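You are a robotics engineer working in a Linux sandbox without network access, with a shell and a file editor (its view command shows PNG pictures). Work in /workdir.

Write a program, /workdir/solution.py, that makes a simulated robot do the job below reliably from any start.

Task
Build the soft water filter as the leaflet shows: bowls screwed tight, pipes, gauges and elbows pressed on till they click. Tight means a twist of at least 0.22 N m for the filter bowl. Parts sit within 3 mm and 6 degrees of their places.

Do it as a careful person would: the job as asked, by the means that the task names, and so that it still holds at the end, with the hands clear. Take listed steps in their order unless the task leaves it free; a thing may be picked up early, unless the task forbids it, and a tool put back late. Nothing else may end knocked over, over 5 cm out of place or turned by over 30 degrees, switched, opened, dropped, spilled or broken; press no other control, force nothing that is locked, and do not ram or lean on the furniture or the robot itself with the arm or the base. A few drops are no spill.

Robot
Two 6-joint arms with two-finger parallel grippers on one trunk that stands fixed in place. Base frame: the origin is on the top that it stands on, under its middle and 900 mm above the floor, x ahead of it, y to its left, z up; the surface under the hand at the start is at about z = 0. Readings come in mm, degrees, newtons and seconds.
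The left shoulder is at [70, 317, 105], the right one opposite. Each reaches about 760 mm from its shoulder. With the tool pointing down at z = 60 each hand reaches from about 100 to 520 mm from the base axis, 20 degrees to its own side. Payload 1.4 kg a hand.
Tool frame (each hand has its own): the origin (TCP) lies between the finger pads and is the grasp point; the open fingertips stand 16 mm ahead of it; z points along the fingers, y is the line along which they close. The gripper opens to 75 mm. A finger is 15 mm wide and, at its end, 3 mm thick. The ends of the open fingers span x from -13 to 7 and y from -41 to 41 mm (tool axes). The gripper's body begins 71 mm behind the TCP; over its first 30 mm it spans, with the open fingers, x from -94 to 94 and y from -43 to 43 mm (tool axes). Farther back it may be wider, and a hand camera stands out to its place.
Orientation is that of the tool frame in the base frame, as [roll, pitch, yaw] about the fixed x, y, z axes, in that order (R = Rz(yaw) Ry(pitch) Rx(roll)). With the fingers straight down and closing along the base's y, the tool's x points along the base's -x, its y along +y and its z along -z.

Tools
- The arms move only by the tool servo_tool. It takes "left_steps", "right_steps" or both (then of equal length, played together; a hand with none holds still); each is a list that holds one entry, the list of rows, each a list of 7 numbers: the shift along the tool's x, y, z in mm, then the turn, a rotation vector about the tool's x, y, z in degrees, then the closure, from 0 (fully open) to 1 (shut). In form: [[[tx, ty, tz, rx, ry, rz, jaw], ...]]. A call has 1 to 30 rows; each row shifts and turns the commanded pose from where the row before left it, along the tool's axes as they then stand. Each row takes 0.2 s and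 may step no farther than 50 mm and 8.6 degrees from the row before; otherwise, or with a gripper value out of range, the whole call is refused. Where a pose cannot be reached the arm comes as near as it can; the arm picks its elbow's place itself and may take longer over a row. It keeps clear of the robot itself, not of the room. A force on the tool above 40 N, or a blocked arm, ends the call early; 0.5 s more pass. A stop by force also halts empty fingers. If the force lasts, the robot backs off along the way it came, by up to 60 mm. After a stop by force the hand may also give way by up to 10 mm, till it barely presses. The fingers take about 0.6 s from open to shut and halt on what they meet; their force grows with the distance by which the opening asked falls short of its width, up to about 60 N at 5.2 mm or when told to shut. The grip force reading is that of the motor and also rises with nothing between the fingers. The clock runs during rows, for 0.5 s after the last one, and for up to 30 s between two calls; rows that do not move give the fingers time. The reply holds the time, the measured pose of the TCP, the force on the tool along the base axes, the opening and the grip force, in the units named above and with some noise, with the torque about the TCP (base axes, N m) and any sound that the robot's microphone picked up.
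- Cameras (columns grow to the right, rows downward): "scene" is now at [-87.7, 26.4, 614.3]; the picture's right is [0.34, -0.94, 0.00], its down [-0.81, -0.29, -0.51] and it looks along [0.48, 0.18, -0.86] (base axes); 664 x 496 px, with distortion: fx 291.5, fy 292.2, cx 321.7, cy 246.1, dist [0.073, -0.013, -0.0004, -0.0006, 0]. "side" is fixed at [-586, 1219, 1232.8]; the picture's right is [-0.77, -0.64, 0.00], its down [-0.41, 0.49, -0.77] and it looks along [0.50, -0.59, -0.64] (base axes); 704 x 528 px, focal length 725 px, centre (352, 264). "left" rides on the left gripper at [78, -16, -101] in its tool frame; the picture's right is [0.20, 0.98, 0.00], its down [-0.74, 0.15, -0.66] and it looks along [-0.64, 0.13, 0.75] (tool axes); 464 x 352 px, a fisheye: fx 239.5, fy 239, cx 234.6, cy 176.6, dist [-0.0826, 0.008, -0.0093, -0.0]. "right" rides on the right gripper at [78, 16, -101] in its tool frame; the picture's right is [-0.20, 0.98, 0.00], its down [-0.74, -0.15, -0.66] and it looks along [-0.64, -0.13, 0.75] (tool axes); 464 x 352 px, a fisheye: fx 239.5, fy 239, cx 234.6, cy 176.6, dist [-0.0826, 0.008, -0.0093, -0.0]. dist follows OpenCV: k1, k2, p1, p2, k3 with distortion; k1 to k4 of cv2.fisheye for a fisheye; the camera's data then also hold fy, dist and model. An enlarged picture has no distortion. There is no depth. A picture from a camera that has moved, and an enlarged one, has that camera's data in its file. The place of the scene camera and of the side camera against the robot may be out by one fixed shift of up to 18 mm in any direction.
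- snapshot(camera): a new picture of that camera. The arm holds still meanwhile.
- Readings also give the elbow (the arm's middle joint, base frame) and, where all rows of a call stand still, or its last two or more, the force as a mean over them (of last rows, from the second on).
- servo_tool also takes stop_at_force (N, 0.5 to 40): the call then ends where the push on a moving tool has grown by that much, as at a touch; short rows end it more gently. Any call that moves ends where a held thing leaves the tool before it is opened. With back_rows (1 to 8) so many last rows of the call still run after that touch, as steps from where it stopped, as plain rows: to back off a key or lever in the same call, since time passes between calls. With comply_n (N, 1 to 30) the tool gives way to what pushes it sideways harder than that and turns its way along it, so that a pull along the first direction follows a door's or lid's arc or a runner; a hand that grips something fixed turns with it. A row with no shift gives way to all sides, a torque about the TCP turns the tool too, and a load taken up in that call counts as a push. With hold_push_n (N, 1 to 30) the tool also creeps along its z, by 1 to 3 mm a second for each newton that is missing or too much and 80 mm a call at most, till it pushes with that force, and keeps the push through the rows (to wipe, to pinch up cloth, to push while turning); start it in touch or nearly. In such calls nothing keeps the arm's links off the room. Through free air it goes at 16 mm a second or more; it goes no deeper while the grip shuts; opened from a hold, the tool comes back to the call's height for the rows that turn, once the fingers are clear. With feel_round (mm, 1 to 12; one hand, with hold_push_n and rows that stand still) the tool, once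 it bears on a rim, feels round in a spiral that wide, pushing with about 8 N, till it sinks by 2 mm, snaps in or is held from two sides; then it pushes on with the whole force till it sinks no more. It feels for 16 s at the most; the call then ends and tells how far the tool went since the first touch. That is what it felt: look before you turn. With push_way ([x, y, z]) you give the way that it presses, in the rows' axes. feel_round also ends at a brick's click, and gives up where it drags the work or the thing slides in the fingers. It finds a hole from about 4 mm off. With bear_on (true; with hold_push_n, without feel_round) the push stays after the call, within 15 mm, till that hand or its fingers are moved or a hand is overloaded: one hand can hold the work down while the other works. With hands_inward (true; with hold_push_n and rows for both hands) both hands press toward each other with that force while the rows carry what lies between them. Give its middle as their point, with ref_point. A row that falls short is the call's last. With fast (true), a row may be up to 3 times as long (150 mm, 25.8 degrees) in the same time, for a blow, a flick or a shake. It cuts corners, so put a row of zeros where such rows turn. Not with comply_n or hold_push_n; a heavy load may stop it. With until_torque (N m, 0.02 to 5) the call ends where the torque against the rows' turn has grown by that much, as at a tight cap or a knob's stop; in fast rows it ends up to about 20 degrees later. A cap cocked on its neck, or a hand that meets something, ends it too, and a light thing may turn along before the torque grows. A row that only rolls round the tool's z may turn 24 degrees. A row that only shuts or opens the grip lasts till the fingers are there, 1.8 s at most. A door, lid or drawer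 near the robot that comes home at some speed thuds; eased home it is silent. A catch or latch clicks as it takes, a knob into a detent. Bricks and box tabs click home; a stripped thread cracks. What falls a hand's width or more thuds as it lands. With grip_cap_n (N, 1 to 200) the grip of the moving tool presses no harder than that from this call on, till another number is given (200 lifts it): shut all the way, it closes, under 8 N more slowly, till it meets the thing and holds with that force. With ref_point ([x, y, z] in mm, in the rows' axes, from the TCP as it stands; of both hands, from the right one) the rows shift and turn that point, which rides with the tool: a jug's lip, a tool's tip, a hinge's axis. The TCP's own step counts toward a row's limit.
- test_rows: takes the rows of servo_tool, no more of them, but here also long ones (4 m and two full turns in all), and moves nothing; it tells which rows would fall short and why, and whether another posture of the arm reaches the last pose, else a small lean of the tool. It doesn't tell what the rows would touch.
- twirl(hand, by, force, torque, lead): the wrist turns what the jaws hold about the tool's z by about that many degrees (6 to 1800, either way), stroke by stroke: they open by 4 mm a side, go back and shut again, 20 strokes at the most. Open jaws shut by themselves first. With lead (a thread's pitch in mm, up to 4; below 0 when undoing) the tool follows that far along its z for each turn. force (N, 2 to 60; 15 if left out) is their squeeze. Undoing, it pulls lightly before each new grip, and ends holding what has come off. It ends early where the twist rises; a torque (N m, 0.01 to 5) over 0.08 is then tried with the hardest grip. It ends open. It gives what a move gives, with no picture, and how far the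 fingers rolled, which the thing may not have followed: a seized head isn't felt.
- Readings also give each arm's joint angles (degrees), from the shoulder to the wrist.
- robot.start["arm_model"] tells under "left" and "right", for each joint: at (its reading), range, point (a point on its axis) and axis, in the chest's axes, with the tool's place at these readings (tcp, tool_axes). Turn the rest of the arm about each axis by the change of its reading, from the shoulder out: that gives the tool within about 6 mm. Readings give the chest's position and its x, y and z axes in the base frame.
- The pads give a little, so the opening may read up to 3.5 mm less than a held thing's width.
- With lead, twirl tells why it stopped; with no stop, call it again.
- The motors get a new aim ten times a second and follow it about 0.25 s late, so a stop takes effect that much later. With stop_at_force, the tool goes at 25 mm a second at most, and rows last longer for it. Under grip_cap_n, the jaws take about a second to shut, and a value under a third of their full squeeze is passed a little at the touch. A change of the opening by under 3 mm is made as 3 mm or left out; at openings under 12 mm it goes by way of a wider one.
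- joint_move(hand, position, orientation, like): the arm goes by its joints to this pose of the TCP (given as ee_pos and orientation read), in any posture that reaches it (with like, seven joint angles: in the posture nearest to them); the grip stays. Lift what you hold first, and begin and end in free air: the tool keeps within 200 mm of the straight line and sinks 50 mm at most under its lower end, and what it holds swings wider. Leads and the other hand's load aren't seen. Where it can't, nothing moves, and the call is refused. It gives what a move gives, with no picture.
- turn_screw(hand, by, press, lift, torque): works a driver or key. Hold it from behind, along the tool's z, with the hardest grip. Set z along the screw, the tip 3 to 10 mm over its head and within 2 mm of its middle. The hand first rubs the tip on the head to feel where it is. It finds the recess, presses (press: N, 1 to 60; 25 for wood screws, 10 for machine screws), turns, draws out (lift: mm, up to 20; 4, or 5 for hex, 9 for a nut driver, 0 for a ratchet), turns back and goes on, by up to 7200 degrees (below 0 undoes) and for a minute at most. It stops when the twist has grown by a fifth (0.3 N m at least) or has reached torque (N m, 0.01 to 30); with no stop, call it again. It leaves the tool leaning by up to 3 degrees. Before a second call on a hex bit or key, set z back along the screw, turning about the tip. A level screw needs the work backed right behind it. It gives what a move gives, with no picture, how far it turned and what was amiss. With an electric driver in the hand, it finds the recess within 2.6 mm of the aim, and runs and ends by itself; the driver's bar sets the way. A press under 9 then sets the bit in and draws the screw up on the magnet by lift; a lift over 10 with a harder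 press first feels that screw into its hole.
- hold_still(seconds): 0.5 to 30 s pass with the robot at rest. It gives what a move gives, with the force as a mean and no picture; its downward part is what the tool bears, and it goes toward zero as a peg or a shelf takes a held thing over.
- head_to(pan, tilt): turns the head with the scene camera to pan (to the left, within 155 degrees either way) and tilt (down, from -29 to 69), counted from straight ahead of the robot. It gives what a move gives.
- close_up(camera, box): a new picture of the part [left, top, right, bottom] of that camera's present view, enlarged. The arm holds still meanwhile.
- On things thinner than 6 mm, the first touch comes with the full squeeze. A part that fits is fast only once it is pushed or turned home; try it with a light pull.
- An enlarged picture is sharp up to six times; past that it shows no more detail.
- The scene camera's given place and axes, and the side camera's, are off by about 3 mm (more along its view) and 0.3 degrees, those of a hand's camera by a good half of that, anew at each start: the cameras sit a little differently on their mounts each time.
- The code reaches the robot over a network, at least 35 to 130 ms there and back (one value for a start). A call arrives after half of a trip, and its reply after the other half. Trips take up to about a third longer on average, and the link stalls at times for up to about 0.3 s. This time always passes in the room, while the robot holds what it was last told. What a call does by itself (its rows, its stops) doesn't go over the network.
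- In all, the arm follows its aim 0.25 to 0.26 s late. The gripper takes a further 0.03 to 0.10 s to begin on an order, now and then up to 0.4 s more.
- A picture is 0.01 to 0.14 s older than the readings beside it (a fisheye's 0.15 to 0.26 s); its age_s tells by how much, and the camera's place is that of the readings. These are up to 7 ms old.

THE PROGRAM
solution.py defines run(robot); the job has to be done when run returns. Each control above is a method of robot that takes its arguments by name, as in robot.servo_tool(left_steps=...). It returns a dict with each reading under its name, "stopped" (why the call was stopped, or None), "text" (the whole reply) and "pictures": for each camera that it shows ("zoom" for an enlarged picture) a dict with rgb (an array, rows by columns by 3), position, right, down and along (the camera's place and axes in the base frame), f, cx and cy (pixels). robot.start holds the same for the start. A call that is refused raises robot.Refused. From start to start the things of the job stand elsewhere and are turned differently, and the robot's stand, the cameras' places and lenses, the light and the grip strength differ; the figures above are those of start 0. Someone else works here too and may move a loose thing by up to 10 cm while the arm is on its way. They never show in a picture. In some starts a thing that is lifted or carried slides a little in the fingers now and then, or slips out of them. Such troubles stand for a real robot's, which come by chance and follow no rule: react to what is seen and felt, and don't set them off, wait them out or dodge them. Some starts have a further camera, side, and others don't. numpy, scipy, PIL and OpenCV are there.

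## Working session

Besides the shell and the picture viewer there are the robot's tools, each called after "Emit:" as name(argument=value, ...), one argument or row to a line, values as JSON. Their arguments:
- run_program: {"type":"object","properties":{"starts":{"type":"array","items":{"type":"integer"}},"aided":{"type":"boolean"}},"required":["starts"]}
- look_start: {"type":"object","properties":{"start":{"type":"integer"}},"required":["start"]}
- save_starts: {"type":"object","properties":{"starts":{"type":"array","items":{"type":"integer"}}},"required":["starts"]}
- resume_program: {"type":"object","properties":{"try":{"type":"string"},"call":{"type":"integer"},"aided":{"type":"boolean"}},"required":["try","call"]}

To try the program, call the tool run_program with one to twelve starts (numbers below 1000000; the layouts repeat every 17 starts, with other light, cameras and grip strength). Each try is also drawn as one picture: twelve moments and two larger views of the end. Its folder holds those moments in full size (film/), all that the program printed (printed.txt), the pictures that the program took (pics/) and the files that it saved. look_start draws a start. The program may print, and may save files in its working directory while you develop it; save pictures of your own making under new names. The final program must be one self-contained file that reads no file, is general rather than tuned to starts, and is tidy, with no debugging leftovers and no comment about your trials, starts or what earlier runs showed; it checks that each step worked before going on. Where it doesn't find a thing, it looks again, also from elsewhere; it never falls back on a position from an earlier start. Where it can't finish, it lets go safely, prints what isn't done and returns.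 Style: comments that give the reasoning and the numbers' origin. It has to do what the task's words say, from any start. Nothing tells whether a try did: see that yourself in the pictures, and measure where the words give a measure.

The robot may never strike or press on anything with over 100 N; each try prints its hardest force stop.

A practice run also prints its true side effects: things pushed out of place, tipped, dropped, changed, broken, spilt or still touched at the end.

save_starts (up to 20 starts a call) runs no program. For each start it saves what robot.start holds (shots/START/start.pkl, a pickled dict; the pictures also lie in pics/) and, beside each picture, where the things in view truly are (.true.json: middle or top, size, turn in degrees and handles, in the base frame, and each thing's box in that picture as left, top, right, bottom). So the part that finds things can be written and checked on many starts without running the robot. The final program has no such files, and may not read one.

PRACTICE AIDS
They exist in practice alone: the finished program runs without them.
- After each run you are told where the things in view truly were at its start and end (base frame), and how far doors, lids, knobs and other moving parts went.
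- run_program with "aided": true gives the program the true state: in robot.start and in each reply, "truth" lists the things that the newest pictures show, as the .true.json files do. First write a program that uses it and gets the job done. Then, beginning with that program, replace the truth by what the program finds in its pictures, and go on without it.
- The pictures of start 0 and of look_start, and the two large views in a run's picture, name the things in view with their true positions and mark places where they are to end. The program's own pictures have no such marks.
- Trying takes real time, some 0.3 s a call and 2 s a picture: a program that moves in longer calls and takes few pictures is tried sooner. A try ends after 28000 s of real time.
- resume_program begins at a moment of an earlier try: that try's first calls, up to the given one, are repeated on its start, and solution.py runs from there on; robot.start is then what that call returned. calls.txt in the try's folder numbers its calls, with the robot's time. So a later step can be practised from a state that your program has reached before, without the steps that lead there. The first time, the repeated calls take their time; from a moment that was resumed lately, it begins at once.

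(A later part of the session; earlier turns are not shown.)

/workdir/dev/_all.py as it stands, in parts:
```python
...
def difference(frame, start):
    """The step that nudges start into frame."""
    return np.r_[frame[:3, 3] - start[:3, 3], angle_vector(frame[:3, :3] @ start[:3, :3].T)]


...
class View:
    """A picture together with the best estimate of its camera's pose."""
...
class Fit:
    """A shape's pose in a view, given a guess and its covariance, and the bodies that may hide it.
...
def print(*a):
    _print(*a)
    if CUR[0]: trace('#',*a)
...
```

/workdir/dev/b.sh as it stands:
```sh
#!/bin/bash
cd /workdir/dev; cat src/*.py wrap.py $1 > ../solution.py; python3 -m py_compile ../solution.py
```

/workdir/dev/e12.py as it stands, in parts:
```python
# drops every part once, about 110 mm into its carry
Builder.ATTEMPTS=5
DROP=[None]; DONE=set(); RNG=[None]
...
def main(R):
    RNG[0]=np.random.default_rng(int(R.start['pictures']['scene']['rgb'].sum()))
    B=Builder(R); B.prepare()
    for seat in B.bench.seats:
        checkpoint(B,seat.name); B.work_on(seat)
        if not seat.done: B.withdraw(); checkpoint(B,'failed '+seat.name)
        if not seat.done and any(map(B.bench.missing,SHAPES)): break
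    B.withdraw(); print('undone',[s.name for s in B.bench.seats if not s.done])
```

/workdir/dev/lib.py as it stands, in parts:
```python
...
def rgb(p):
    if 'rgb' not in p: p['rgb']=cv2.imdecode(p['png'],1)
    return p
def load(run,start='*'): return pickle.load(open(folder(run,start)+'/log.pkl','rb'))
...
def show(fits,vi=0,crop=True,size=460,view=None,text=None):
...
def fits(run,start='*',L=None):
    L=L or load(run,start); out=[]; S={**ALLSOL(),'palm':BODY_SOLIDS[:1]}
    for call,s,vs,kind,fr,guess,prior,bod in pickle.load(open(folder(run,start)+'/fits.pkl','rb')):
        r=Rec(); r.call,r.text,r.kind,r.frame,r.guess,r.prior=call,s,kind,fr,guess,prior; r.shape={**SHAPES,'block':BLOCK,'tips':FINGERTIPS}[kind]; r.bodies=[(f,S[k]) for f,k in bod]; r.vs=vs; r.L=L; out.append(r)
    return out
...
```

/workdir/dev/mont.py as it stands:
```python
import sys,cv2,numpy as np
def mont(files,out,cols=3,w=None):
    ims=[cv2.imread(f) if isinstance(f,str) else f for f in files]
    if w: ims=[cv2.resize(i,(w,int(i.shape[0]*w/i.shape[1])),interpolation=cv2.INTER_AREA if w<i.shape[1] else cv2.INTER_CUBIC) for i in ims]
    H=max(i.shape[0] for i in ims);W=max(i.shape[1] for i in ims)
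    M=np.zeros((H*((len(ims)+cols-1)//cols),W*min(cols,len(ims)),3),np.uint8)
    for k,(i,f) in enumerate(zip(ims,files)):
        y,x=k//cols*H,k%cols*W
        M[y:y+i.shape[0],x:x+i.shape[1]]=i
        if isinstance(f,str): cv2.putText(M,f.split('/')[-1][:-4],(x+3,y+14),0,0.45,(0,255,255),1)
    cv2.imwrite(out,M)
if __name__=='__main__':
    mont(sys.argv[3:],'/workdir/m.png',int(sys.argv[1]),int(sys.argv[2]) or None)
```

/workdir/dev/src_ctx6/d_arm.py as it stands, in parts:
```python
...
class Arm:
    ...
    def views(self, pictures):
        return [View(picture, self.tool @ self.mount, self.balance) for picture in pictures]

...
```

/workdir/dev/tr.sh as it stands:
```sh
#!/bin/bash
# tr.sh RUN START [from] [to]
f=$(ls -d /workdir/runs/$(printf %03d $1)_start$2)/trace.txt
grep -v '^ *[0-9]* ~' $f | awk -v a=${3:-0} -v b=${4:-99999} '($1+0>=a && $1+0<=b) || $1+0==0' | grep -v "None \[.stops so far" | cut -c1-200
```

```bash
cd /workdir/dev; sed -i 's/Builder.ATTEMPTS=5/Builder.ATTEMPTS=6/; s/if not seat.done and any(map(B.bench.missing,SHAPES)): break/if not seat.done and any(map(B.bench.missing,SHAPES)): break\n        if not seat.done:\n            for p in B.bench.loose(seat.kind):\n                if not p.resting: p.kind="junk"; B.bench.missing=lambda k,m=B.bench.missing,kk=seat.kind: max(0,m(k)-(k==kk))/' e12.py; tail -12 e12.py; ./b.sh e12.py
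```

```text
Builder.review=review
def main(R):
    RNG[0]=np.random.default_rng(int(R.start['pictures']['scene']['rgb'].sum()))
    B=Builder(R); B.prepare()
    for seat in B.bench.seats:
        checkpoint(B,seat.name); B.work_on(seat)
        if not seat.done: B.withdraw(); checkpoint(B,'failed '+seat.name)
        if not seat.done and any(map(B.bench.missing,SHAPES)): break
        if not seat.done:
            for p in B.bench.loose(seat.kind):
                if not p.resting: p.kind="junk"; B.bench.missing=lambda k,m=B.bench.missing,kk=seat.kind: max(0,m(k)-(k==kk))
    B.withdraw(); print('undone',[s.name for s in B.bench.seats if not s.done])
```

Emit:
run_program(
  starts=[1,6,11,13],
)

```text
start 1: the program ran to its end; ended at 320 s after 76 calls; force stops 0; side effects: none; picture: runs/033_start1/film.png
truly, at the start (base frame, mm): filter block middle [331.0, 182.0, 35.0], turned -90.0 degrees; sealing ring middle [335.0, -153.0, 19.0], turned -90.0 degrees; sediment cartridge middle [346.0, 482.0, 47.0], turned -90.0 degrees; sealing ring middle [335.0, -238.0, 19.0], turned -90.0 degrees; carbon cartridge middle [346.0, 567.0, 47.0], turned -90.0 degrees; sealing ring middle [435.0, -238.0, 19.0], turned -90.0 degrees; resin cartridge middle [346.0, 397.0, 47.0], turned -90.0 degrees; filter bowl middle [441.0, 397.0, 55.0], turned -90.0 degrees; filter bowl middle [441.0, 482.0, 55.0], turned -90.0 degrees; filter bowl middle [441.0, 567.0, 55.0], turned -90.0 degrees; inlet elbow middle [246.0, 560.0, 26.0], turned -90.0 degrees; outlet elbow middle [245.0, -235.0, 26.0], turned -90.0 degrees; pressure gauge middle [246.0, 482.0, 27.0], turned -90.0 degrees; link pipe middle [246.0, 404.0, 25.0], turned -90.0 degrees;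 pressure gauge middle [245.0, -158.0, 27.0], turned -90.0 degrees; link pipe middle [435.0, -148.0, 25.0], turned -90.0 degrees
truly, at the end (base frame, mm): filter block middle [331.0, 182.0, 35.0], turned -90.0 degrees; sealing ring middle [337.0, -87.0, 12.0], turned -83.0 degrees; sediment cartridge middle [346.0, 482.0, 47.0], turned -90.0 degrees; sealing ring middle [335.0, -238.0, 19.0], turned -90.0 degrees; carbon cartridge middle [346.0, 567.0, 47.0], turned -90.0 degrees; sealing ring middle [435.0, -238.0, 19.0], turned -90.0 degrees; resin cartridge middle [346.0, 397.0, 47.0], turned -90.0 degrees; filter bowl middle [441.0, 397.0, 55.0], turned -90.0 degrees; filter bowl middle [441.0, 482.0, 55.0], turned -90.0 degrees; filter bowl middle [441.0, 567.0, 55.0], turned -90.0 degrees; inlet elbow middle [246.0, 560.0, 26.0], turned -90.0 degrees; outlet elbow middle [245.0, -235.0, 26.0], turned -90.0 degrees; pressure gauge middle [246.0, 482.0, 27.0], turned -90.0 degrees; link pipe middle [246.0, 404.0, 25.0], turned -90.0 degrees; pressure gauge middle [245.0, -158.0, 27.0], turned -90.0 degrees; link pipe middle [435.0, -148.0, 25.0], turned -90.0 degrees
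sediment sealing ring: dropped
sediment sealing ring: the ring lies otherwise than planned for
sediment sealing ring: no hand can take the ring to its seat
sediment sealing ring: no hand can take the ring to its seat
sediment sealing ring: no hand can take the ring to its seat
sediment sealing ring: no hand can take the ring to its seat
Traceback (most recent call last):
  File "solution.py", line 2302, in run
    try: (globals().get('main') or _run)(R)
         ~~~~~~~~~~~~~~~~~~~~~~~~~~~~~~~^^^
  File "solution.py", line 2352, in main
    checkpoint(B,seat.name); B.work_on(seat)
    ~~~~~~~~~~^^^^^^^^^^^^^
  File "solution.py", line 2313, in checkpoint
    P(open('ck_%s.pkl'%tag.replace(' ','_'),'wb')).dump((n,B,*extra)); trace('  checkpoint',tag,n)
    ~~~~~~~~~~~~~~~~~~~~~~~~~~~~~~~~~~~~~~~~~~~~~~~~~~~^^^^^^^^^^^^^^
AttributeError: Can't get local object 'main.<locals>.<lambda>'
cpu 205

start 6: the program ran to its end; ended at 704 s after 323 calls; force stops 0; side effects: none; picture: runs/033_start6/film.png
truly, at the start (base frame, mm): filter block middle [335.0, 180.0, 35.0], turned -90.0 degrees; sealing ring middle [340.0, -155.0, 19.0], turned -90.0 degrees; sediment cartridge middle [350.0, 480.0, 47.0], turned -90.0 degrees; sealing ring middle [340.0, -240.0, 19.0], turned -90.0 degrees; carbon cartridge middle [350.0, 565.0, 47.0], turned -90.0 degrees; sealing ring middle [440.0, -240.0, 19.0], turned -90.0 degrees; resin cartridge middle [350.0, 395.0, 47.0], turned -90.0 degrees; filter bowl middle [445.0, 395.0, 55.0], turned -90.0 degrees; filter bowl middle [445.0, 480.0, 55.0], turned -90.0 degrees; filter bowl middle [445.0, 565.0, 55.0], turned -90.0 degrees; inlet elbow middle [250.0, 558.0, 26.0], turned -90.0 degrees; outlet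 elbow middle [250.0, -238.0, 26.0], turned -90.0 degrees; pressure gauge middle [250.0, 480.0, 27.0], turned -90.0 degrees; link pipe middle [250.0, 402.0, 25.0], turned -90.0 degrees; pressure gauge middle [250.0, -160.0, 27.0], turned -90.0 degrees; link pipe middle [440.0, -150.0, 25.0], turned -90.0 degrees
truly, at the end (base frame, mm): filter block middle [335.0, 180.0, 35.0], turned -90.0 degrees; sealing ring middle [366.0, 271.0, 42.0], turned -28.0 degrees; sediment cartridge middle [350.0, 480.0, 47.0], turned -90.0 degrees; sealing ring middle [368.0, 180.0, 42.0], turned -29.0 degrees; carbon cartridge middle [350.0, 565.0, 47.0], turned -90.0 degrees; sealing ring middle [367.0, 89.0, 42.0], turned -25.0 degrees; resin cartridge middle [342.0, 399.0, 27.0], turned -179.0 degrees; filter bowl middle [445.0, 395.0, 55.0], turned -90.0 degrees; filter bowl middle [445.0, 480.0, 55.0], turned -90.0 degrees; filter bowl middle [445.0, 565.0, 55.0], turned -90.0 degrees; inlet elbow middle [250.0, 558.0, 26.0], turned -90.0 degrees; outlet elbow middle [250.0, -237.0, 26.0], turned -90.0 degrees; pressure gauge middle [250.0, 480.0, 27.0], turned -90.0 degrees; link pipe middle [250.0, 402.0, 25.0], turned -90.0 degrees; pressure gauge middle [250.0, -160.0, 27.0], turned -90.0 degrees; link pipe middle [440.0, -149.0, 25.0], turned -90.0 degrees
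resin sealing ring: dropped
resin sealing ring: the resin sealing ring does not sit as it should
resin cartridge: dropped
resin cartridge: the resin cartridge is not where it was
resin cartridge: the resin cartridge lies otherwise than planned for
resin cartridge: the resin cartridge has fallen over and cannot be stood up
resin cartridge: the resin cartridge has fallen over and cannot be stood up
resin cartridge: the resin cartridge has fallen over and cannot be stood up
Traceback (most recent call last):
  File "solution.py", line 2302, in run
    try: (globals().get('main') or _run)(R)
         ~~~~~~~~~~~~~~~~~~~~~~~~~~~~~~~^^^
  File "solution.py", line 2352, in main
    checkpoint(B,seat.name); B.work_on(seat)
    ~~~~~~~~~~^^^^^^^^^^^^^
  File "solution.py", line 2313, in checkpoint
    P(open('ck_%s.pkl'%tag.replace(' ','_'),'wb')).dump((n,B,*extra)); trace('  checkpoint',tag,n)
    ~~~~~~~~~~~~~~~~~~~~~~~~~~~~~~~~~~~~~~~~~~~~~~~~~~~^^^^^^^^^^^^^^
AttributeError: Can't get local object 'main.<locals>.<lambda>'
cpu 279

start 11: the program ran to its end; ended at 354 s after 76 calls; force stops 0; side effects: none; picture: runs/033_start11/film.png
truly, at the start (base frame, mm): filter block middle [335.0, 180.0, 35.0], turned -90.0 degrees; sealing ring middle [340.0, -155.0, 19.0], turned -90.0 degrees; sediment cartridge middle [350.0, 480.0, 47.0], turned -90.0 degrees; sealing ring middle [340.0, -240.0, 19.0], turned -90.0 degrees; carbon cartridge middle [350.0, 565.0, 47.0], turned -90.0 degrees; sealing ring middle [440.0, -240.0, 19.0], turned -90.0 degrees; resin cartridge middle [350.0, 395.0, 47.0], turned -90.0 degrees; filter bowl middle [445.0, 395.0, 55.0], turned -90.0 degrees; filter bowl middle [445.0, 480.0, 55.0], turned -90.0 degrees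; filter bowl middle [445.0, 565.0, 55.0], turned -90.0 degrees; inlet elbow middle [250.0, 558.0, 26.0], turned -90.0 degrees; outlet elbow middle [250.0, -238.0, 26.0], turned -90.0 degrees; pressure gauge middle [250.0, 480.0, 27.0], turned -90.0 degrees; link pipe middle [250.0, 402.0, 25.0], turned -90.0 degrees; pressure gauge middle [250.0, -160.0, 27.0], turned -90.0 degrees; link pipe middle [440.0, -150.0, 25.0], turned -90.0 degrees
truly, at the end (base frame, mm): filter block middle [335.0, 180.0, 35.0], turned -90.0 degrees; sealing ring middle [340.0, -66.0, 12.0], turned -80.0 degrees; sediment cartridge middle [350.0, 480.0, 47.0], turned -90.0 degrees; sealing ring middle [340.0, -240.0, 19.0], turned -90.0 degrees; carbon cartridge middle [350.0, 565.0, 47.0], turned -90.0 degrees; sealing ring middle [440.0, -240.0, 19.0], turned -90.0 degrees; resin cartridge middle [350.0, 395.0, 47.0], turned -90.0 degrees; filter bowl middle [445.0, 395.0, 55.0], turned -90.0 degrees; filter bowl middle [445.0, 480.0, 55.0], turned -90.0 degrees; filter bowl middle [445.0, 565.0, 55.0], turned -90.0 degrees; inlet elbow middle [250.0, 558.0, 26.0], turned -90.0 degrees; outlet elbow middle [250.0, -238.0, 26.0], turned -90.0 degrees; pressure gauge middle [250.0, 480.0, 27.0], turned -90.0 degrees; link pipe middle [250.0, 402.0, 25.0], turned -90.0 degrees; pressure gauge middle [250.0, -160.0, 27.0], turned -90.0 degrees; link pipe middle [440.0, -150.0, 25.0], turned -90.0 degrees
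sediment sealing ring: dropped
sediment sealing ring: the ring lies otherwise than planned for
sediment sealing ring: no hand can take the ring to its seat
sediment sealing ring: no hand can take the ring to its seat
sediment sealing ring: no hand can take the ring to its seat
sediment sealing ring: no hand can take the ring to its seat
Traceback (most recent call last):
  File "solution.py", line 2302, in run
    try: (globals().get('main') or _run)(R)
         ~~~~~~~~~~~~~~~~~~~~~~~~~~~~~~~^^^
  File "solution.py", line 2352, in main
    checkpoint(B,seat.name); B.work_on(seat)
    ~~~~~~~~~~^^^^^^^^^^^^^
  File "solution.py", line 2313, in checkpoint
    P(open('ck_%s.pkl'%tag.replace(' ','_'),'wb')).dump((n,B,*extra)); trace('  checkpoint',tag,n)
    ~~~~~~~~~~~~~~~~~~~~~~~~~~~~~~~~~~~~~~~~~~~~~~~~~~~^^^^^^^^^^^^^^
AttributeError: Can't get local object 'main.<locals>.<lambda>'
cpu 233

start 13: the program ran to its end; ended at 1849 s after 962 calls; force stops 0; side effects: none; picture: runs/033_start13/film.png
truly, at the start (base frame, mm): filter block middle [287.0, 182.0, 35.0], turned -89.0 degrees; sealing ring middle [297.0, -153.0, 19.0], turned -89.0 degrees; sediment cartridge middle [298.0, 482.0, 47.0], turned -89.0 degrees; sealing ring middle [298.0, -238.0, 19.0], turned -89.0 degrees; carbon cartridge middle [296.0, 567.0, 47.0], turned -89.0 degrees; sealing ring middle [398.0, -236.0, 19.0], turned -89.0 degrees; resin cartridge middle [299.0, 397.0, 47.0], turned -89.0 degrees; filter bowl middle [394.0, 399.0, 55.0], turned -89.0 degrees; filter bowl middle [393.0, 484.0, 55.0], turned -89.0 degrees; filter bowl middle [391.0, 569.0, 55.0], turned -89.0 degrees; inlet elbow middle [196.0, 558.0, 26.0], turned -89.0 degrees; outlet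 elbow middle [208.0, -237.0, 26.0], turned -89.0 degrees; pressure gauge middle [198.0, 481.0, 27.0], turned -89.0 degrees; link pipe middle [199.0, 403.0, 25.0], turned -89.0 degrees; pressure gauge middle [207.0, -159.0, 27.0], turned -89.0 degrees; link pipe middle [397.0, -146.0, 25.0], turned -89.0 degrees
truly, at the end (base frame, mm): filter block middle [287.0, 182.0, 35.0], turned -89.0 degrees; sealing ring middle [318.0, 273.0, 42.0], turned -14.0 degrees; sediment cartridge middle [318.0, 273.0, 77.0], turned -122.0 degrees; sealing ring middle [319.0, 183.0, 42.0], turned -58.0 degrees; carbon cartridge middle [319.0, 183.0, 77.0], turned -120.0 degrees; sealing ring middle [320.0, 93.0, 42.0], turned -59.0 degrees; resin cartridge middle [321.0, 93.0, 77.0], turned -164.0 degrees; filter bowl middle [321.0, 93.0, 98.0], turned -119.0 degrees; filter bowl middle [319.0, 183.0, 98.0], turned -115.0 degrees; filter bowl middle [318.0, 273.0, 98.0], turned -133.0 degrees; inlet elbow middle [239.0, 329.0, 56.0], turned -89.0 degrees; outlet elbow middle [244.0, 34.0, 56.0], turned -89.0 degrees; pressure gauge middle [243.0, 84.0, 57.0], turned -89.0 degrees; link pipe middle [241.0, 226.0, 55.0], turned -89.0 degrees; pressure gauge middle [240.0, 280.0, 57.0], turned -89.0 degrees; link pipe middle [242.0, 138.0, 55.0], turned 91.0 degrees
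carbon sealing ring: dropped
resin sealing ring: dropped
carbon cartridge: dropped
sediment cartridge: dropped
resin bowl: dropped
first link pipe: dropped
second link pipe: dropped
inlet elbow: the left arm was stopped: stopped in row 13 (left hand): the held thing left the tool; the commanded pose is now the measured one
inlet elbow: the inlet elbow lies otherwise than planned for
undone []
cpu 539
```

```bash
cd /workdir/dev; ./tr.sh 33 1 54 80 | cut -c1-170; ./tr.sh 33 11 54 80 | cut -c1-170;  n=$(grep "resin sealing ring: dropped" ../runs/033_start6/trace.txt | awk '{print $1}'); ./tr.sh 33 6 $n 400 | grep -v "block \|station\|offset\|held\|slid" | cut -c1-170
```

```text
  59    found ring [336.8 -93.2  10.1] 32 -125.4 40.2 0.77
  59  SEAT sediment sealing ring left [337.3 -91.7   8.2] pitch 38 yaw -44.9 29.9 cost 1.1 1.1 2.6
  64    other? [  6.4  -1.2  -2.9 -35.6  11.2   0.1] s0.58 c0.80 v1.00 q0.50 n74 0.62
  64    inspect ring [  4.5  -0.3  -1.5 -35.4  12.6   0.1] [341.9 -91.9   6.8] s0.62 c0.81 v1.00 q0.53 n79
  64  # sediment sealing ring: the ring lies otherwise than planned for
  66  # sediment sealing ring: no hand can take the ring to its seat
  68  # sediment sealing ring: no hand can take the ring to its seat
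  70  # sediment sealing ring: no hand can take the ring to its seat
  72  # sediment sealing ring: no hand can take the ring to its seat
  76    checkpoint failed sediment sealing ring 76
  76  Traceback (most recent call last):
  File "solution.py", line 2302, in run
    try: (globals().get('main') or _run)(R)
  File "solution.py", line 2352, in main
    checkpoint(B,seat.name); B.work_on(seat)
  File "solution.py", line 2313, in checkpoint
    P(open('ck_%s.pkl'%tag.replace(' ','_'),'wb')).dump((n,B,*extra)); trace('  checkpoint',tag,n)
AttributeError: Can't get local object 'main.<locals>.<lambda>'

  59    found ring [338.  -59.4  12.2] 32 -120.5 49.3 0.72
  59  SEAT sediment sealing ring left [338.5 -57.5  10.6] pitch 38 yaw -47.2 30.0 cost 1.1 0.84 2.6
  64    other? [-4.4  4.1 -1.6 32.8  9.2 89.6] s0.88 c0.87 v1.00 q0.80 n112 0.74
  64    inspect ring [-4.4  4.1 -1.6 32.8  9.2 89.6] [334.2 -53.4   9.1] s0.88 c0.87 v1.00 q0.80 n112
  64  # sediment sealing ring: the ring lies otherwise than planned for
  66  # sediment sealing ring: no hand can take the ring to its seat
  68  # sediment sealing ring: no hand can take the ring to its seat
  70  # sediment sealing ring: no hand can take the ring to its seat
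  72  # sediment sealing ring: no hand can take the ring to its seat
  76    checkpoint failed sediment sealing ring 76
  76  Traceback (most recent call last):
  File "solution.py", line 2302, in run
    try: (globals().get('main') or _run)(R)
  File "solution.py", line 2352, in main
    checkpoint(B,seat.name); B.work_on(seat)
  File "solution.py", line 2313, in checkpoint
    P(open('ck_%s.pkl'%tag.replace(' ','_'),'wb')).dump((n,B,*extra)); trace('  checkpoint',tag,n)
AttributeError: Can't get local object 'main.<locals>.<lambda>'

 123  DROPPED ring
 123  # resin sealing ring: dropped
 124    gripped 0.70 0.10
 130    found ring [ 428.  -197.3   12. ] 0 0.01 0.00 0.77
 130  SEAT free spot right [ 428.  -197.3   10.4] pitch 15 yaw 60.0 45.0 cost 4.0 4.4 3.1
 134    other? [-0.4  0.9  0.4  0.2 -0.4  0. ] s0.88 c0.93 v0.88 q0.83 n98 0.87
 134    inspect ring [-0.4  0.9  0.4  0.2 -0.4  0. ] [ 427.6 -196.4   10.7] s0.87 c0.93 v0.88 q0.82 n97
 136    other? [-0.7  1.7 -0.   0.2 -0.4  0. ] s0.89 c0.82 v0.84 q0.78 n96 0.88
 136    inspect ring [-0.7  1.7  0.   0.2 -0.3  0. ] [ 426.7 -194.8   10.5] s0.88 c0.83 v0.84 q0.77 n95
 140    gripped 4.0 21.1
 150  SEAT resin sealing ring left [271.2 -53.6  10.4] pitch 22 yaw -56.9 -45.0 cost 4.2 3.8 2.8
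 157    inspect ring [ 0.6 -0.4 -0.  -0.4 -0.2  0. ] [271.8 -54.   10.4] s0.92 c0.88 v0.93 q0.84 n109
 159    inspect ring [ 0.8  0.3 -0.1 -0.5 -0.2  0. ] [272.6 -53.7  10.3] s0.97 c0.82 v0.89 q0.85 n111
 162    gripped 4.3 17.5
 179    hooked [ 2.8 -2.2  1.4] [-0.6 -0.8]
 181    drawn [ 3.2 -1.3  1.4]
 185    askew? [ 2.8 -0.6  9.6] 19.6 s0.97 c0.97 v0.62 q0.95 n78 0.50
 185    review [ 2.8 -0.6  9.6] 19.6 1.5 s0.97 c0.97 v0.62 q0.95 n78
 205    askew? [ 2.9 -0.2 10. ] 19.7 s0.98 c0.91 v0.72 q0.92 n90 0.60
 205    review [ 2.9 -0.2 10. ] 19.7 -0.47 s0.98 c0.91 v0.72 q0.92 n90
 219    askew? [ 0.9 -0.3  7.4] 14.9 s0.93 c0.91 v0.48 q0.84 n57 0.93
 219    review [ 1.5 -1.   6. ] 13.6 0.47 s0.93 c0.90 v0.45 q0.77 n53
 236    askew? [-1.8  1.7  9.2] 18.3 s0.93 c0.99 v0.73 q0.92 n87 0.60
 236    review [-1.8  1.7  9.2] 18.3 1.3 s0.93 c0.99 v0.73 q0.92 n87
 236  # resin sealing ring: the resin sealing ring does not sit as it should
 238  SEAT resin sealing ring right [361.8  98.9  49.5] pitch 22 yaw 28.9 75.0 cost 0.16 4.0 3.0
 242    inspect ring [ 0.3  0.2 -0.4  0.  -0.3  0. ] [362.1  99.1  49.2] s0.94 c0.99 v0.80 q0.93 n97
 244    inspect ring [-0.6 -0.   0.1 -0.2  0.1  0. ] [361.5  99.   49.3] s0.98 c0.96 v0.71 q0.95 n89
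 248    gripped 4.5 15.3
 266    hooked [-1.5  0.7  2.8] [-0.9  0.4]
 268    drawn [-0.1  0.2  2.8]
 272    askew? [ 0.6 -0.2 -0.5] 1.2 s0.93 c0.90 v0.44 q0.76 n52 0.93
 272    review [ 0.6 -0.3 -0.5] 1.1 -0.01 s0.93 c0.90 v0.44 q0.76 n52
 273    checkpoint resin cartridge 273
 273  SEAT resin cartridge left [346.7 402.6  10.2] pitch 15 yaw 14.9 -30.0 cost 0.01 0.00 0.00
 279    inspect resin cartridge [ 0.7  0.6  0.6  0.6 -1.2  0. ] [347.4 403.2  10.8] s0.95 c0.97 v1.00 q0.93 n91
 281    inspect resin cartridge [-0.5 -1.  -0.   0.1 -0.  -0. ] [346.1 401.8  10.6] s0.94 c0.96 v1.00 q0.91 n90
 283    gripped 35.8 57.8
 286  DROPPED resin cartridge
 286  # resin cartridge: dropped
 287    gripped 0.00 44.5
 297    found resin cartridge [337.8 405.1  29. ] 90 -269.0 90.0 0.64
 297  SEAT free spot left [338.5 367.6  29. ] pitch 0 yaw -89.0 -60.0 cost 0.23 0.84 0.00
 302    other? [ 1.7 -5.2 -8.   1.7  0.1 -0.1] s0.46 c0.59 v1.00 q0.33 n44 0.47
 302    inspect resin cartridge [  1.6  -1.9  -4.4 -13.6  -1.2   0.1] [340.2 365.8  24.5] s0.47 c0.72 v1.00 q0.38 n45
 302  # resin cartridge: the resin cartridge is not where it was
 308    found resin cartridge [338.1 404.8  28.2] 90 -269.1 90.0 0.58
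 308  SEAT free spot left [338.7 367.3  28.2] pitch 0 yaw -89.1 -60.0 cost 0.23 0.84 0.00
 313    other? [  0.4 -13.3 -19.9  11.9  -0.1  -0.4] s0.47 c0.75 v1.00 q0.39 n45 0.54
 313    inspect resin cartridge [  0.6  -2.7  -5.9 -10.7  -0.5   0.3] [339.3 364.6  22.2] s0.54 c0.65 v1.00 q0.41 n52
 313  # resin cartridge: the resin cartridge lies otherwise than planned for
 315  # resin cartridge: the resin cartridge has fallen over and cannot be stood up
 317  # resin cartridge: the resin cartridge has fallen over and cannot be stood up
 319  # resin cartridge: the resin cartridge has fallen over and cannot be stood up
 323    checkpoint failed resin cartridge 323
 323  Traceback (most recent call last):
  File "solution.py", line 2302, in run
    try: (globals().get('main') or _run)(R)
  File "solution.py", line 2352, in main
    checkpoint(B,seat.name); B.work_on(seat)
  File "solution.py", line 2313, in checkpoint
    P(open('ck_%s.pkl'%tag.replace(' ','_'),'wb')).dump((n,B,*extra)); trace('  checkpoint',tag,n)
AttributeError: Can't get local object 'main.<locals>.<lambda>'
```

```bash
cd /workdir/dev; grep "try" ../runs/033_start1/trace.txt | awk '$1>54 && $1<62' | sort -k1,1n -s | awk '{k=$1" "$5; if(!(k in c)||c[k]<3){c[k]++; print}}' | cut -c1-120;  grep "try" ../runs/033_start11/trace.txt | awk '$1>54 && $1<62 && $5==0' | cut -c1-120; python3 - <<'EOF'
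from lib import *
ims=[]
for st,cs in ((1,(58,59,64)),(6,(296,297,302,313))):
    L=load(33,st); F=fits(33,st,L)
    for c in cs:
        G=[f for f in F if f.call==c]
        if G and L[c][0]=='close_up':
            f=max(G,key=lambda f:float(f.text.split(' q')[1][:4])); ims.append(show(f,text='%d %s'%(c,f.text[-30:]),size=440))
        else:
            for p in L[c][2].get('pictures',{}).values(): ims.append(rgb(p)['rgb'][...,::-1][:,:440].copy())
mont(ims,'/workdir/m.png',4)
EOF
```

```text
  57 ~  try ring 0 [336.3 -92.    8.3] s0.97 c0.92 v0.73 q0.91 n90
  57 ~  try ring 32 [335.8 -95.1  22.4] s0.56 c0.83 v0.78 q0.49 n56
  57 ~  try ring 32 [336.2 -95.8  23.3] s0.55 c0.82 v0.78 q0.48 n55
  57 ~  try ring 32 [333.9 -96.7  24.7] s0.57 c0.87 v0.71 q0.52 n52
  58 ~  try ring 0 [337.4 -91.5   7.3] s0.77 c0.98 v1.00 q0.75 n98
  59 ~  try ring 32 [337.3 -91.6   8.1] s0.87 c0.99 v1.00 q0.86 n111
  59 ~  try ring 32 [337.3 -91.7   8.2] s0.86 c0.99 v1.00 q0.85 n110
  59 ~  try ring 32 [337.5 -90.1   3.3] s0.77 c0.87 v1.00 q0.70 n98
  57 ~  try ring 0 [337.7 -57.6  10.1] s0.95 c0.80 v0.97 q0.82 n118
  58 ~  try ring 0 [338.5 -57.5  10.4] s0.73 c0.94 v1.00 q0.70 n93
```

View /workdir/m.png

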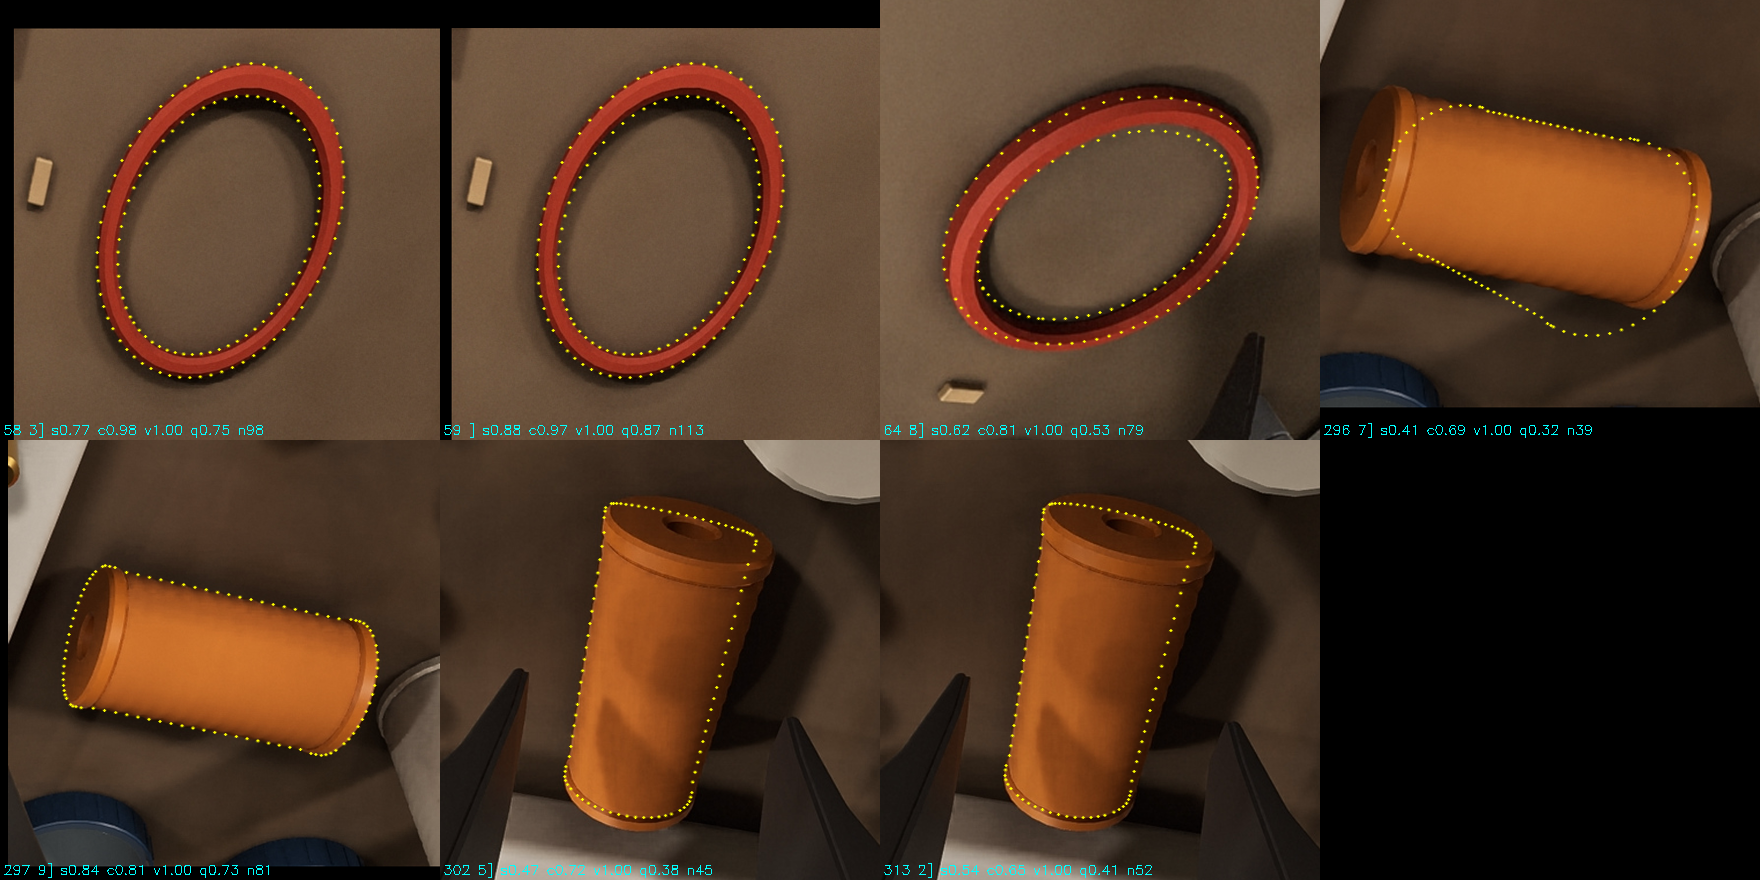

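```bash
cd /workdir/dev; cat > t45.py <<'EOF'
from lib import *
for st,cs in ((1,(58,64)),(11,(58,64)),(6,(297,302,313))):
    L=load(33,st); F=fits(33,st,L); import t32
    B=t32.ck(33,st,'sediment sealing ring')
    for c in cs:
        f=[f for f in F if f.call==c][-1]; v=f.views[0]; cam=L[c][1]['camera']; v=View(v.picture,v.frame,B.bench.arms[cam=='right'].balance)
        print(st,c,f.text[-32:])
        for k,rough in ((1,True),(1,False),(1/4,True),(1/9,True),(1/25,True)):
            g=Fit(v,f.shape,f.guess,f.prior*k,f.bodies,rough); h=Fit(v,f.shape,g.frame,f.prior,f.bodies,False); print('    %.2f'%k,rough,difference(g.frame,f.guess),g,'|',difference(h.frame,f.guess),h)
EOF
python3 t45.py
```

```text
1 58 7.3] s0.77 c0.98 v1.00 q0.75 n98
    1.00 True [ 1.   0.5 -0.7 -2.1  0.8  0. ] s0.91 c0.98 v1.00 q0.89 n116 | [ 1.   0.5 -0.5 -2.6  1.2  0. ] s0.85 c0.97 v1.00 q0.84 n109
    1.00 False [ 1.   0.4 -0.4 -2.8  1.   0. ] s0.89 c0.97 v1.00 q0.87 n114 | [ 1.   0.5 -0.5 -2.5  1.2 -0. ] s0.84 c0.97 v1.00 q0.83 n108
    0.25 True [ 1.   0.5 -0.9 -1.3  0.4  0. ] s0.81 c0.98 v1.00 q0.80 n104 | [ 1.   0.5 -0.7 -2.   0.7  0. ] s0.90 c0.98 v1.00 q0.88 n115
    0.11 True [ 1.   0.5 -1.  -0.7  0.2  0. ] s0.70 c0.98 v1.00 q0.70 n90 | [ 1.   0.5 -0.5 -2.6  1.1  0. ] s0.87 c0.97 v1.00 q0.85 n111
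    0.04 True [ 1.   0.4 -0.7 -0.9  0.3 -0. ] s0.79 c0.99 v1.00 q0.78 n101 | [ 1.   0.4 -0.4 -2.8  1.1  0. ] s0.91 c0.97 v1.00 q0.89 n116
1 64 6.8] s0.62 c0.81 v1.00 q0.53 n79
    1.00 True [  5.4  -0.7  -2.1 -35.4  11.9   0.2] s0.63 c0.80 v1.00 q0.54 n81 | [  1.    1.6   1.6 -38.2  13.9   0.5] s0.91 c0.92 v1.00 q0.85 n116
    1.00 False [ 9.8 -5.  -7.5 -5.4 -0.4  0.1] s0.23 c0.39 v1.00 q0.13 n30 | [ 17.8  -8.3 -13.6 -13.2  -0.1   0.2] s0.27 c0.45 v1.00 q0.17 n35
    0.25 True [ -0.   -1.9  -2.6 -17.6   6.    0.1] s0.32 c0.41 v1.00 q0.19 n41 | [  6.8  -3.5  -5.5 -27.8   6.7  -0.3] s0.45 c0.58 v1.00 q0.32 n57
    0.11 True [-0.9 -1.2 -0.7 -3.8  1.6 -0. ] s0.24 c0.35 v1.00 q0.13 n31 | [ 3.7 -2.5 -3.2 -5.9  2.7  0. ] s0.27 c0.37 v1.00 q0.15 n34
    0.04 True [-1.1 -1.2 -0.7 -1.9  1.4 -0. ] s0.26 c0.35 v1.00 q0.14 n33 | [ 2.1 -2.  -2.4 -5.4  2.1 -0. ] s0.23 c0.35 v1.00 q0.13 n30
11 58 0.4] s0.73 c0.94 v1.00 q0.70 n93
    1.00 True [ 0.8  0.1  0.2 -2.9  1.2  0. ] s0.73 c0.95 v1.00 q0.71 n94 | [ 0.8  0.1  0.2 -2.9  1.2  0. ] s0.73 c0.94 v1.00 q0.70 n93
    1.00 False [ 0.9  0.1  0.9  2.  -1.2  0. ] s0.70 c0.88 v1.00 q0.64 n89 | [ 0.8  0.   0.5 -3.1  1.1 -0. ] s0.72 c0.94 v1.00 q0.69 n92
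    0.25 True [ 0.8  0.1  1.7 -0.2  0.  -0. ] s0.66 c0.87 v1.00 q0.60 n84 | [ 0.8  0.1  2.  -0.6  0.2 -0. ] s0.64 c0.87 v1.00 q0.58 n82
    0.11 True [ 0.8  0.1  0.2 -2.8  1.1 -0. ] s0.73 c0.95 v1.00 q0.71 n94 | [ 0.8  0.1  0.2 -2.9  1.2 -0. ] s0.73 c0.95 v1.00 q0.70 n93
    0.04 True [ 0.9  0.3  1.2  0.3 -0.2  0. ] s0.71 c0.88 v1.00 q0.65 n91 | [ 0.8  0.1  0.3 -3.   1.1 -0. ] s0.72 c0.94 v1.00 q0.69 n92
11 64 .1] s0.88 c0.87 v1.00 q0.80 n112
    1.00 True [-2.1  5.5 -1.4 14.8 26.4  2. ] s0.77 c0.87 v1.00 q0.69 n98 | [-1.9  5.4 -1.7 16.2 26.6  2.3] s0.91 c0.88 v1.00 q0.83 n116
    1.00 False [ 1.5 -0.1 -1.5  1.3  3.7 -0. ] s0.19 c0.22 v1.00 q0.08 n24 | [ 6.8 -0.6 -6.1  2.5 10.8 -0. ] s0.23 c0.26 v1.00 q0.11 n29
    0.25 True [ 0.2  4.3 -0.9  7.8 22.3  0. ] s0.41 c0.54 v1.00 q0.28 n52 | [-0.5  4.8 -1.5 13.9 23.3  1.2] s0.50 c0.64 v1.00 q0.37 n64
    0.11 True [2.2 4.  1.3 5.3 7.6 0. ] s0.24 c0.40 v1.00 q0.14 n31 | [ 2.3  3.8 -1.3  7.7 14.9 -0.1] s0.30 c0.43 v1.00 q0.18 n39
    0.04 True [2.4 3.7 0.9 1.1 3.4 0. ] s0.28 c0.36 v1.00 q0.16 n36 | [ 1.7  3.9 -0.4  3.7 12.7 -0. ] s0.30 c0.41 v1.00 q0.17 n38
6 297 7.8] s0.67 c0.82 v1.00 q0.58 n64
    1.00 True [18.6 -4.3 -0.9 -0.7 -1.2 28.4] s0.68 c0.77 v1.00 q0.57 n65 | [16.1 -5.2  2.   0.3  1.4 28.3] s0.82 c0.80 v1.00 q0.71 n79
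    1.00 False [-1.5 -0.3 -0.2  0.8 -0.5 -0.7] s0.17 c0.46 v1.00 q0.10 n16 | [-1.1  0.4  2.3 -3.   1.5 -0.4] s0.08 c0.50 v1.00 q0.05 n8
    0.25 True [15.9 -5.3  2.4  0.2  2.3 28. ] s0.81 c0.80 v1.00 q0.70 n78 | [16.2 -5.3  2.   0.6  2.1 28.4] s0.82 c0.80 v1.00 q0.71 n79
    0.11 True [ 4.7 -0.1  3.1 -3.6  2.   9.1] s0.15 c0.55 v1.00 q0.10 n14 | [ 6.2  0.5  4.5 -6.4  3.  10.9] s0.23 c0.58 v1.00 q0.16 n22
    0.04 True [-0.2 -0.1 -0.5  0.7 -0.4  0.1] s0.17 c0.46 v1.00 q0.10 n16 | [-0.4 -0.5 -0.6  0.6 -0.4  0.6] s0.18 c0.46 v1.00 q0.11 n17
6 302 4.5] s0.47 c0.72 v1.00 q0.38 n45
    1.00 True [  1.6  -2.7  -6.  -11.8  -1.1   0.1] s0.54 c0.72 v1.00 q0.44 n52 | [  1.6  -2.   -4.6 -13.5  -1.1   0.1] s0.48 c0.71 v1.00 q0.38 n46
    1.00 False [ 1.6  1.8  0.2 -0.6 -0.1 -0.1] s1.00 c0.58 v1.00 q0.70 n96 | [ 1.6  1.8  0.2 -0.6 -0.1 -0.1] s1.00 c0.58 v1.00 q0.70 n96
    0.25 True [ 1.6  1.8  0.2 -0.5 -0.1 -0.1] s1.00 c0.58 v1.00 q0.70 n96 | [ 1.6  1.8  0.2 -0.6 -0.1 -0.1] s1.00 c0.58 v1.00 q0.70 n96
    0.11 True [ 1.6  1.8  0.1 -0.5 -0.1 -0.1] s1.00 c0.58 v1.00 q0.70 n96 | [ 1.6  1.8  0.2 -0.6 -0.1 -0.1] s1.00 c0.58 v1.00 q0.70 n96
    0.04 True [ 1.6  1.8  0.1 -0.4 -0.1 -0.1] s1.00 c0.58 v1.00 q0.70 n96 | [ 1.6  1.8  0.2 -0.6 -0.1 -0.1] s1.00 c0.58 v1.00 q0.70 n96
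6 313 2.2] s0.54 c0.65 v1.00 q0.41 n52
    1.00 True [  0.7  -2.4  -5.3 -11.4  -0.5   0.4] s0.55 c0.64 v1.00 q0.41 n53 | [  0.6  -1.5  -3.7 -13.4  -0.6   0.3] s0.50 c0.64 v1.00 q0.37 n48
    1.00 False [ 0.6  2.1  0.9 -0.4 -0.   0.1] s1.00 c0.52 v1.00 q0.67 n96 | [ 0.6  2.1  0.9 -0.5 -0.   0.1] s1.00 c0.52 v1.00 q0.67 n96
    0.25 True [ 0.6  2.1  0.9 -0.5 -0.   0.1] s1.00 c0.52 v1.00 q0.67 n96 | [ 0.6  2.1  0.9 -0.5 -0.   0.1] s1.00 c0.52 v1.00 q0.67 n96
    0.11 True [ 0.6  2.1  0.9 -0.5 -0.   0.1] s1.00 c0.52 v1.00 q0.67 n96 | [ 0.6  2.1  0.9 -0.5 -0.   0.1] s1.00 c0.52 v1.00 q0.67 n96
    0.04 True [ 0.6  2.   0.8 -0.6 -0.   0.1] s1.00 c0.52 v1.00 q0.67 n96 | [ 0.6  2.1  0.9 -0.4 -0.   0.1] s1.00 c0.52 v1.00 q0.67 n96
```

```bash
cd /workdir; ls; wc -l dev/src/*; cat dev/b.sh; cat dev/e8.py; cat dev/sub.py
```

```text
__pycache__
dev
m.png
m1.png
m2.png
pics
runs
shots
solution.py
start0
    94 dev/src/a_head.py
   305 dev/src/b_shapes.py
   282 dev/src/c_vision.py
   340 dev/src/d_arm.py
   380 dev/src/e_bench.py
   218 dev/src/f_plan.py
   641 dev/src/g_steps.py
  2260 total
#!/bin/bash
cd /workdir/dev; cat src/*.py wrap.py $1 > ../solution.py; python3 -m py_compile ../solution.py
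Builder.ATTEMPTS=4
def sub(p,*pairs):
    p='/workdir/dev/'+('src/' if p[1]=='_' else '')+p; s=open(p).read()
    for a,b in zip(pairs[::2],pairs[1::2]):
        assert s.count(a)==1,(p,a,s.count(a)); s=s.replace(a,b)
    open(p,'w').write(s)
```

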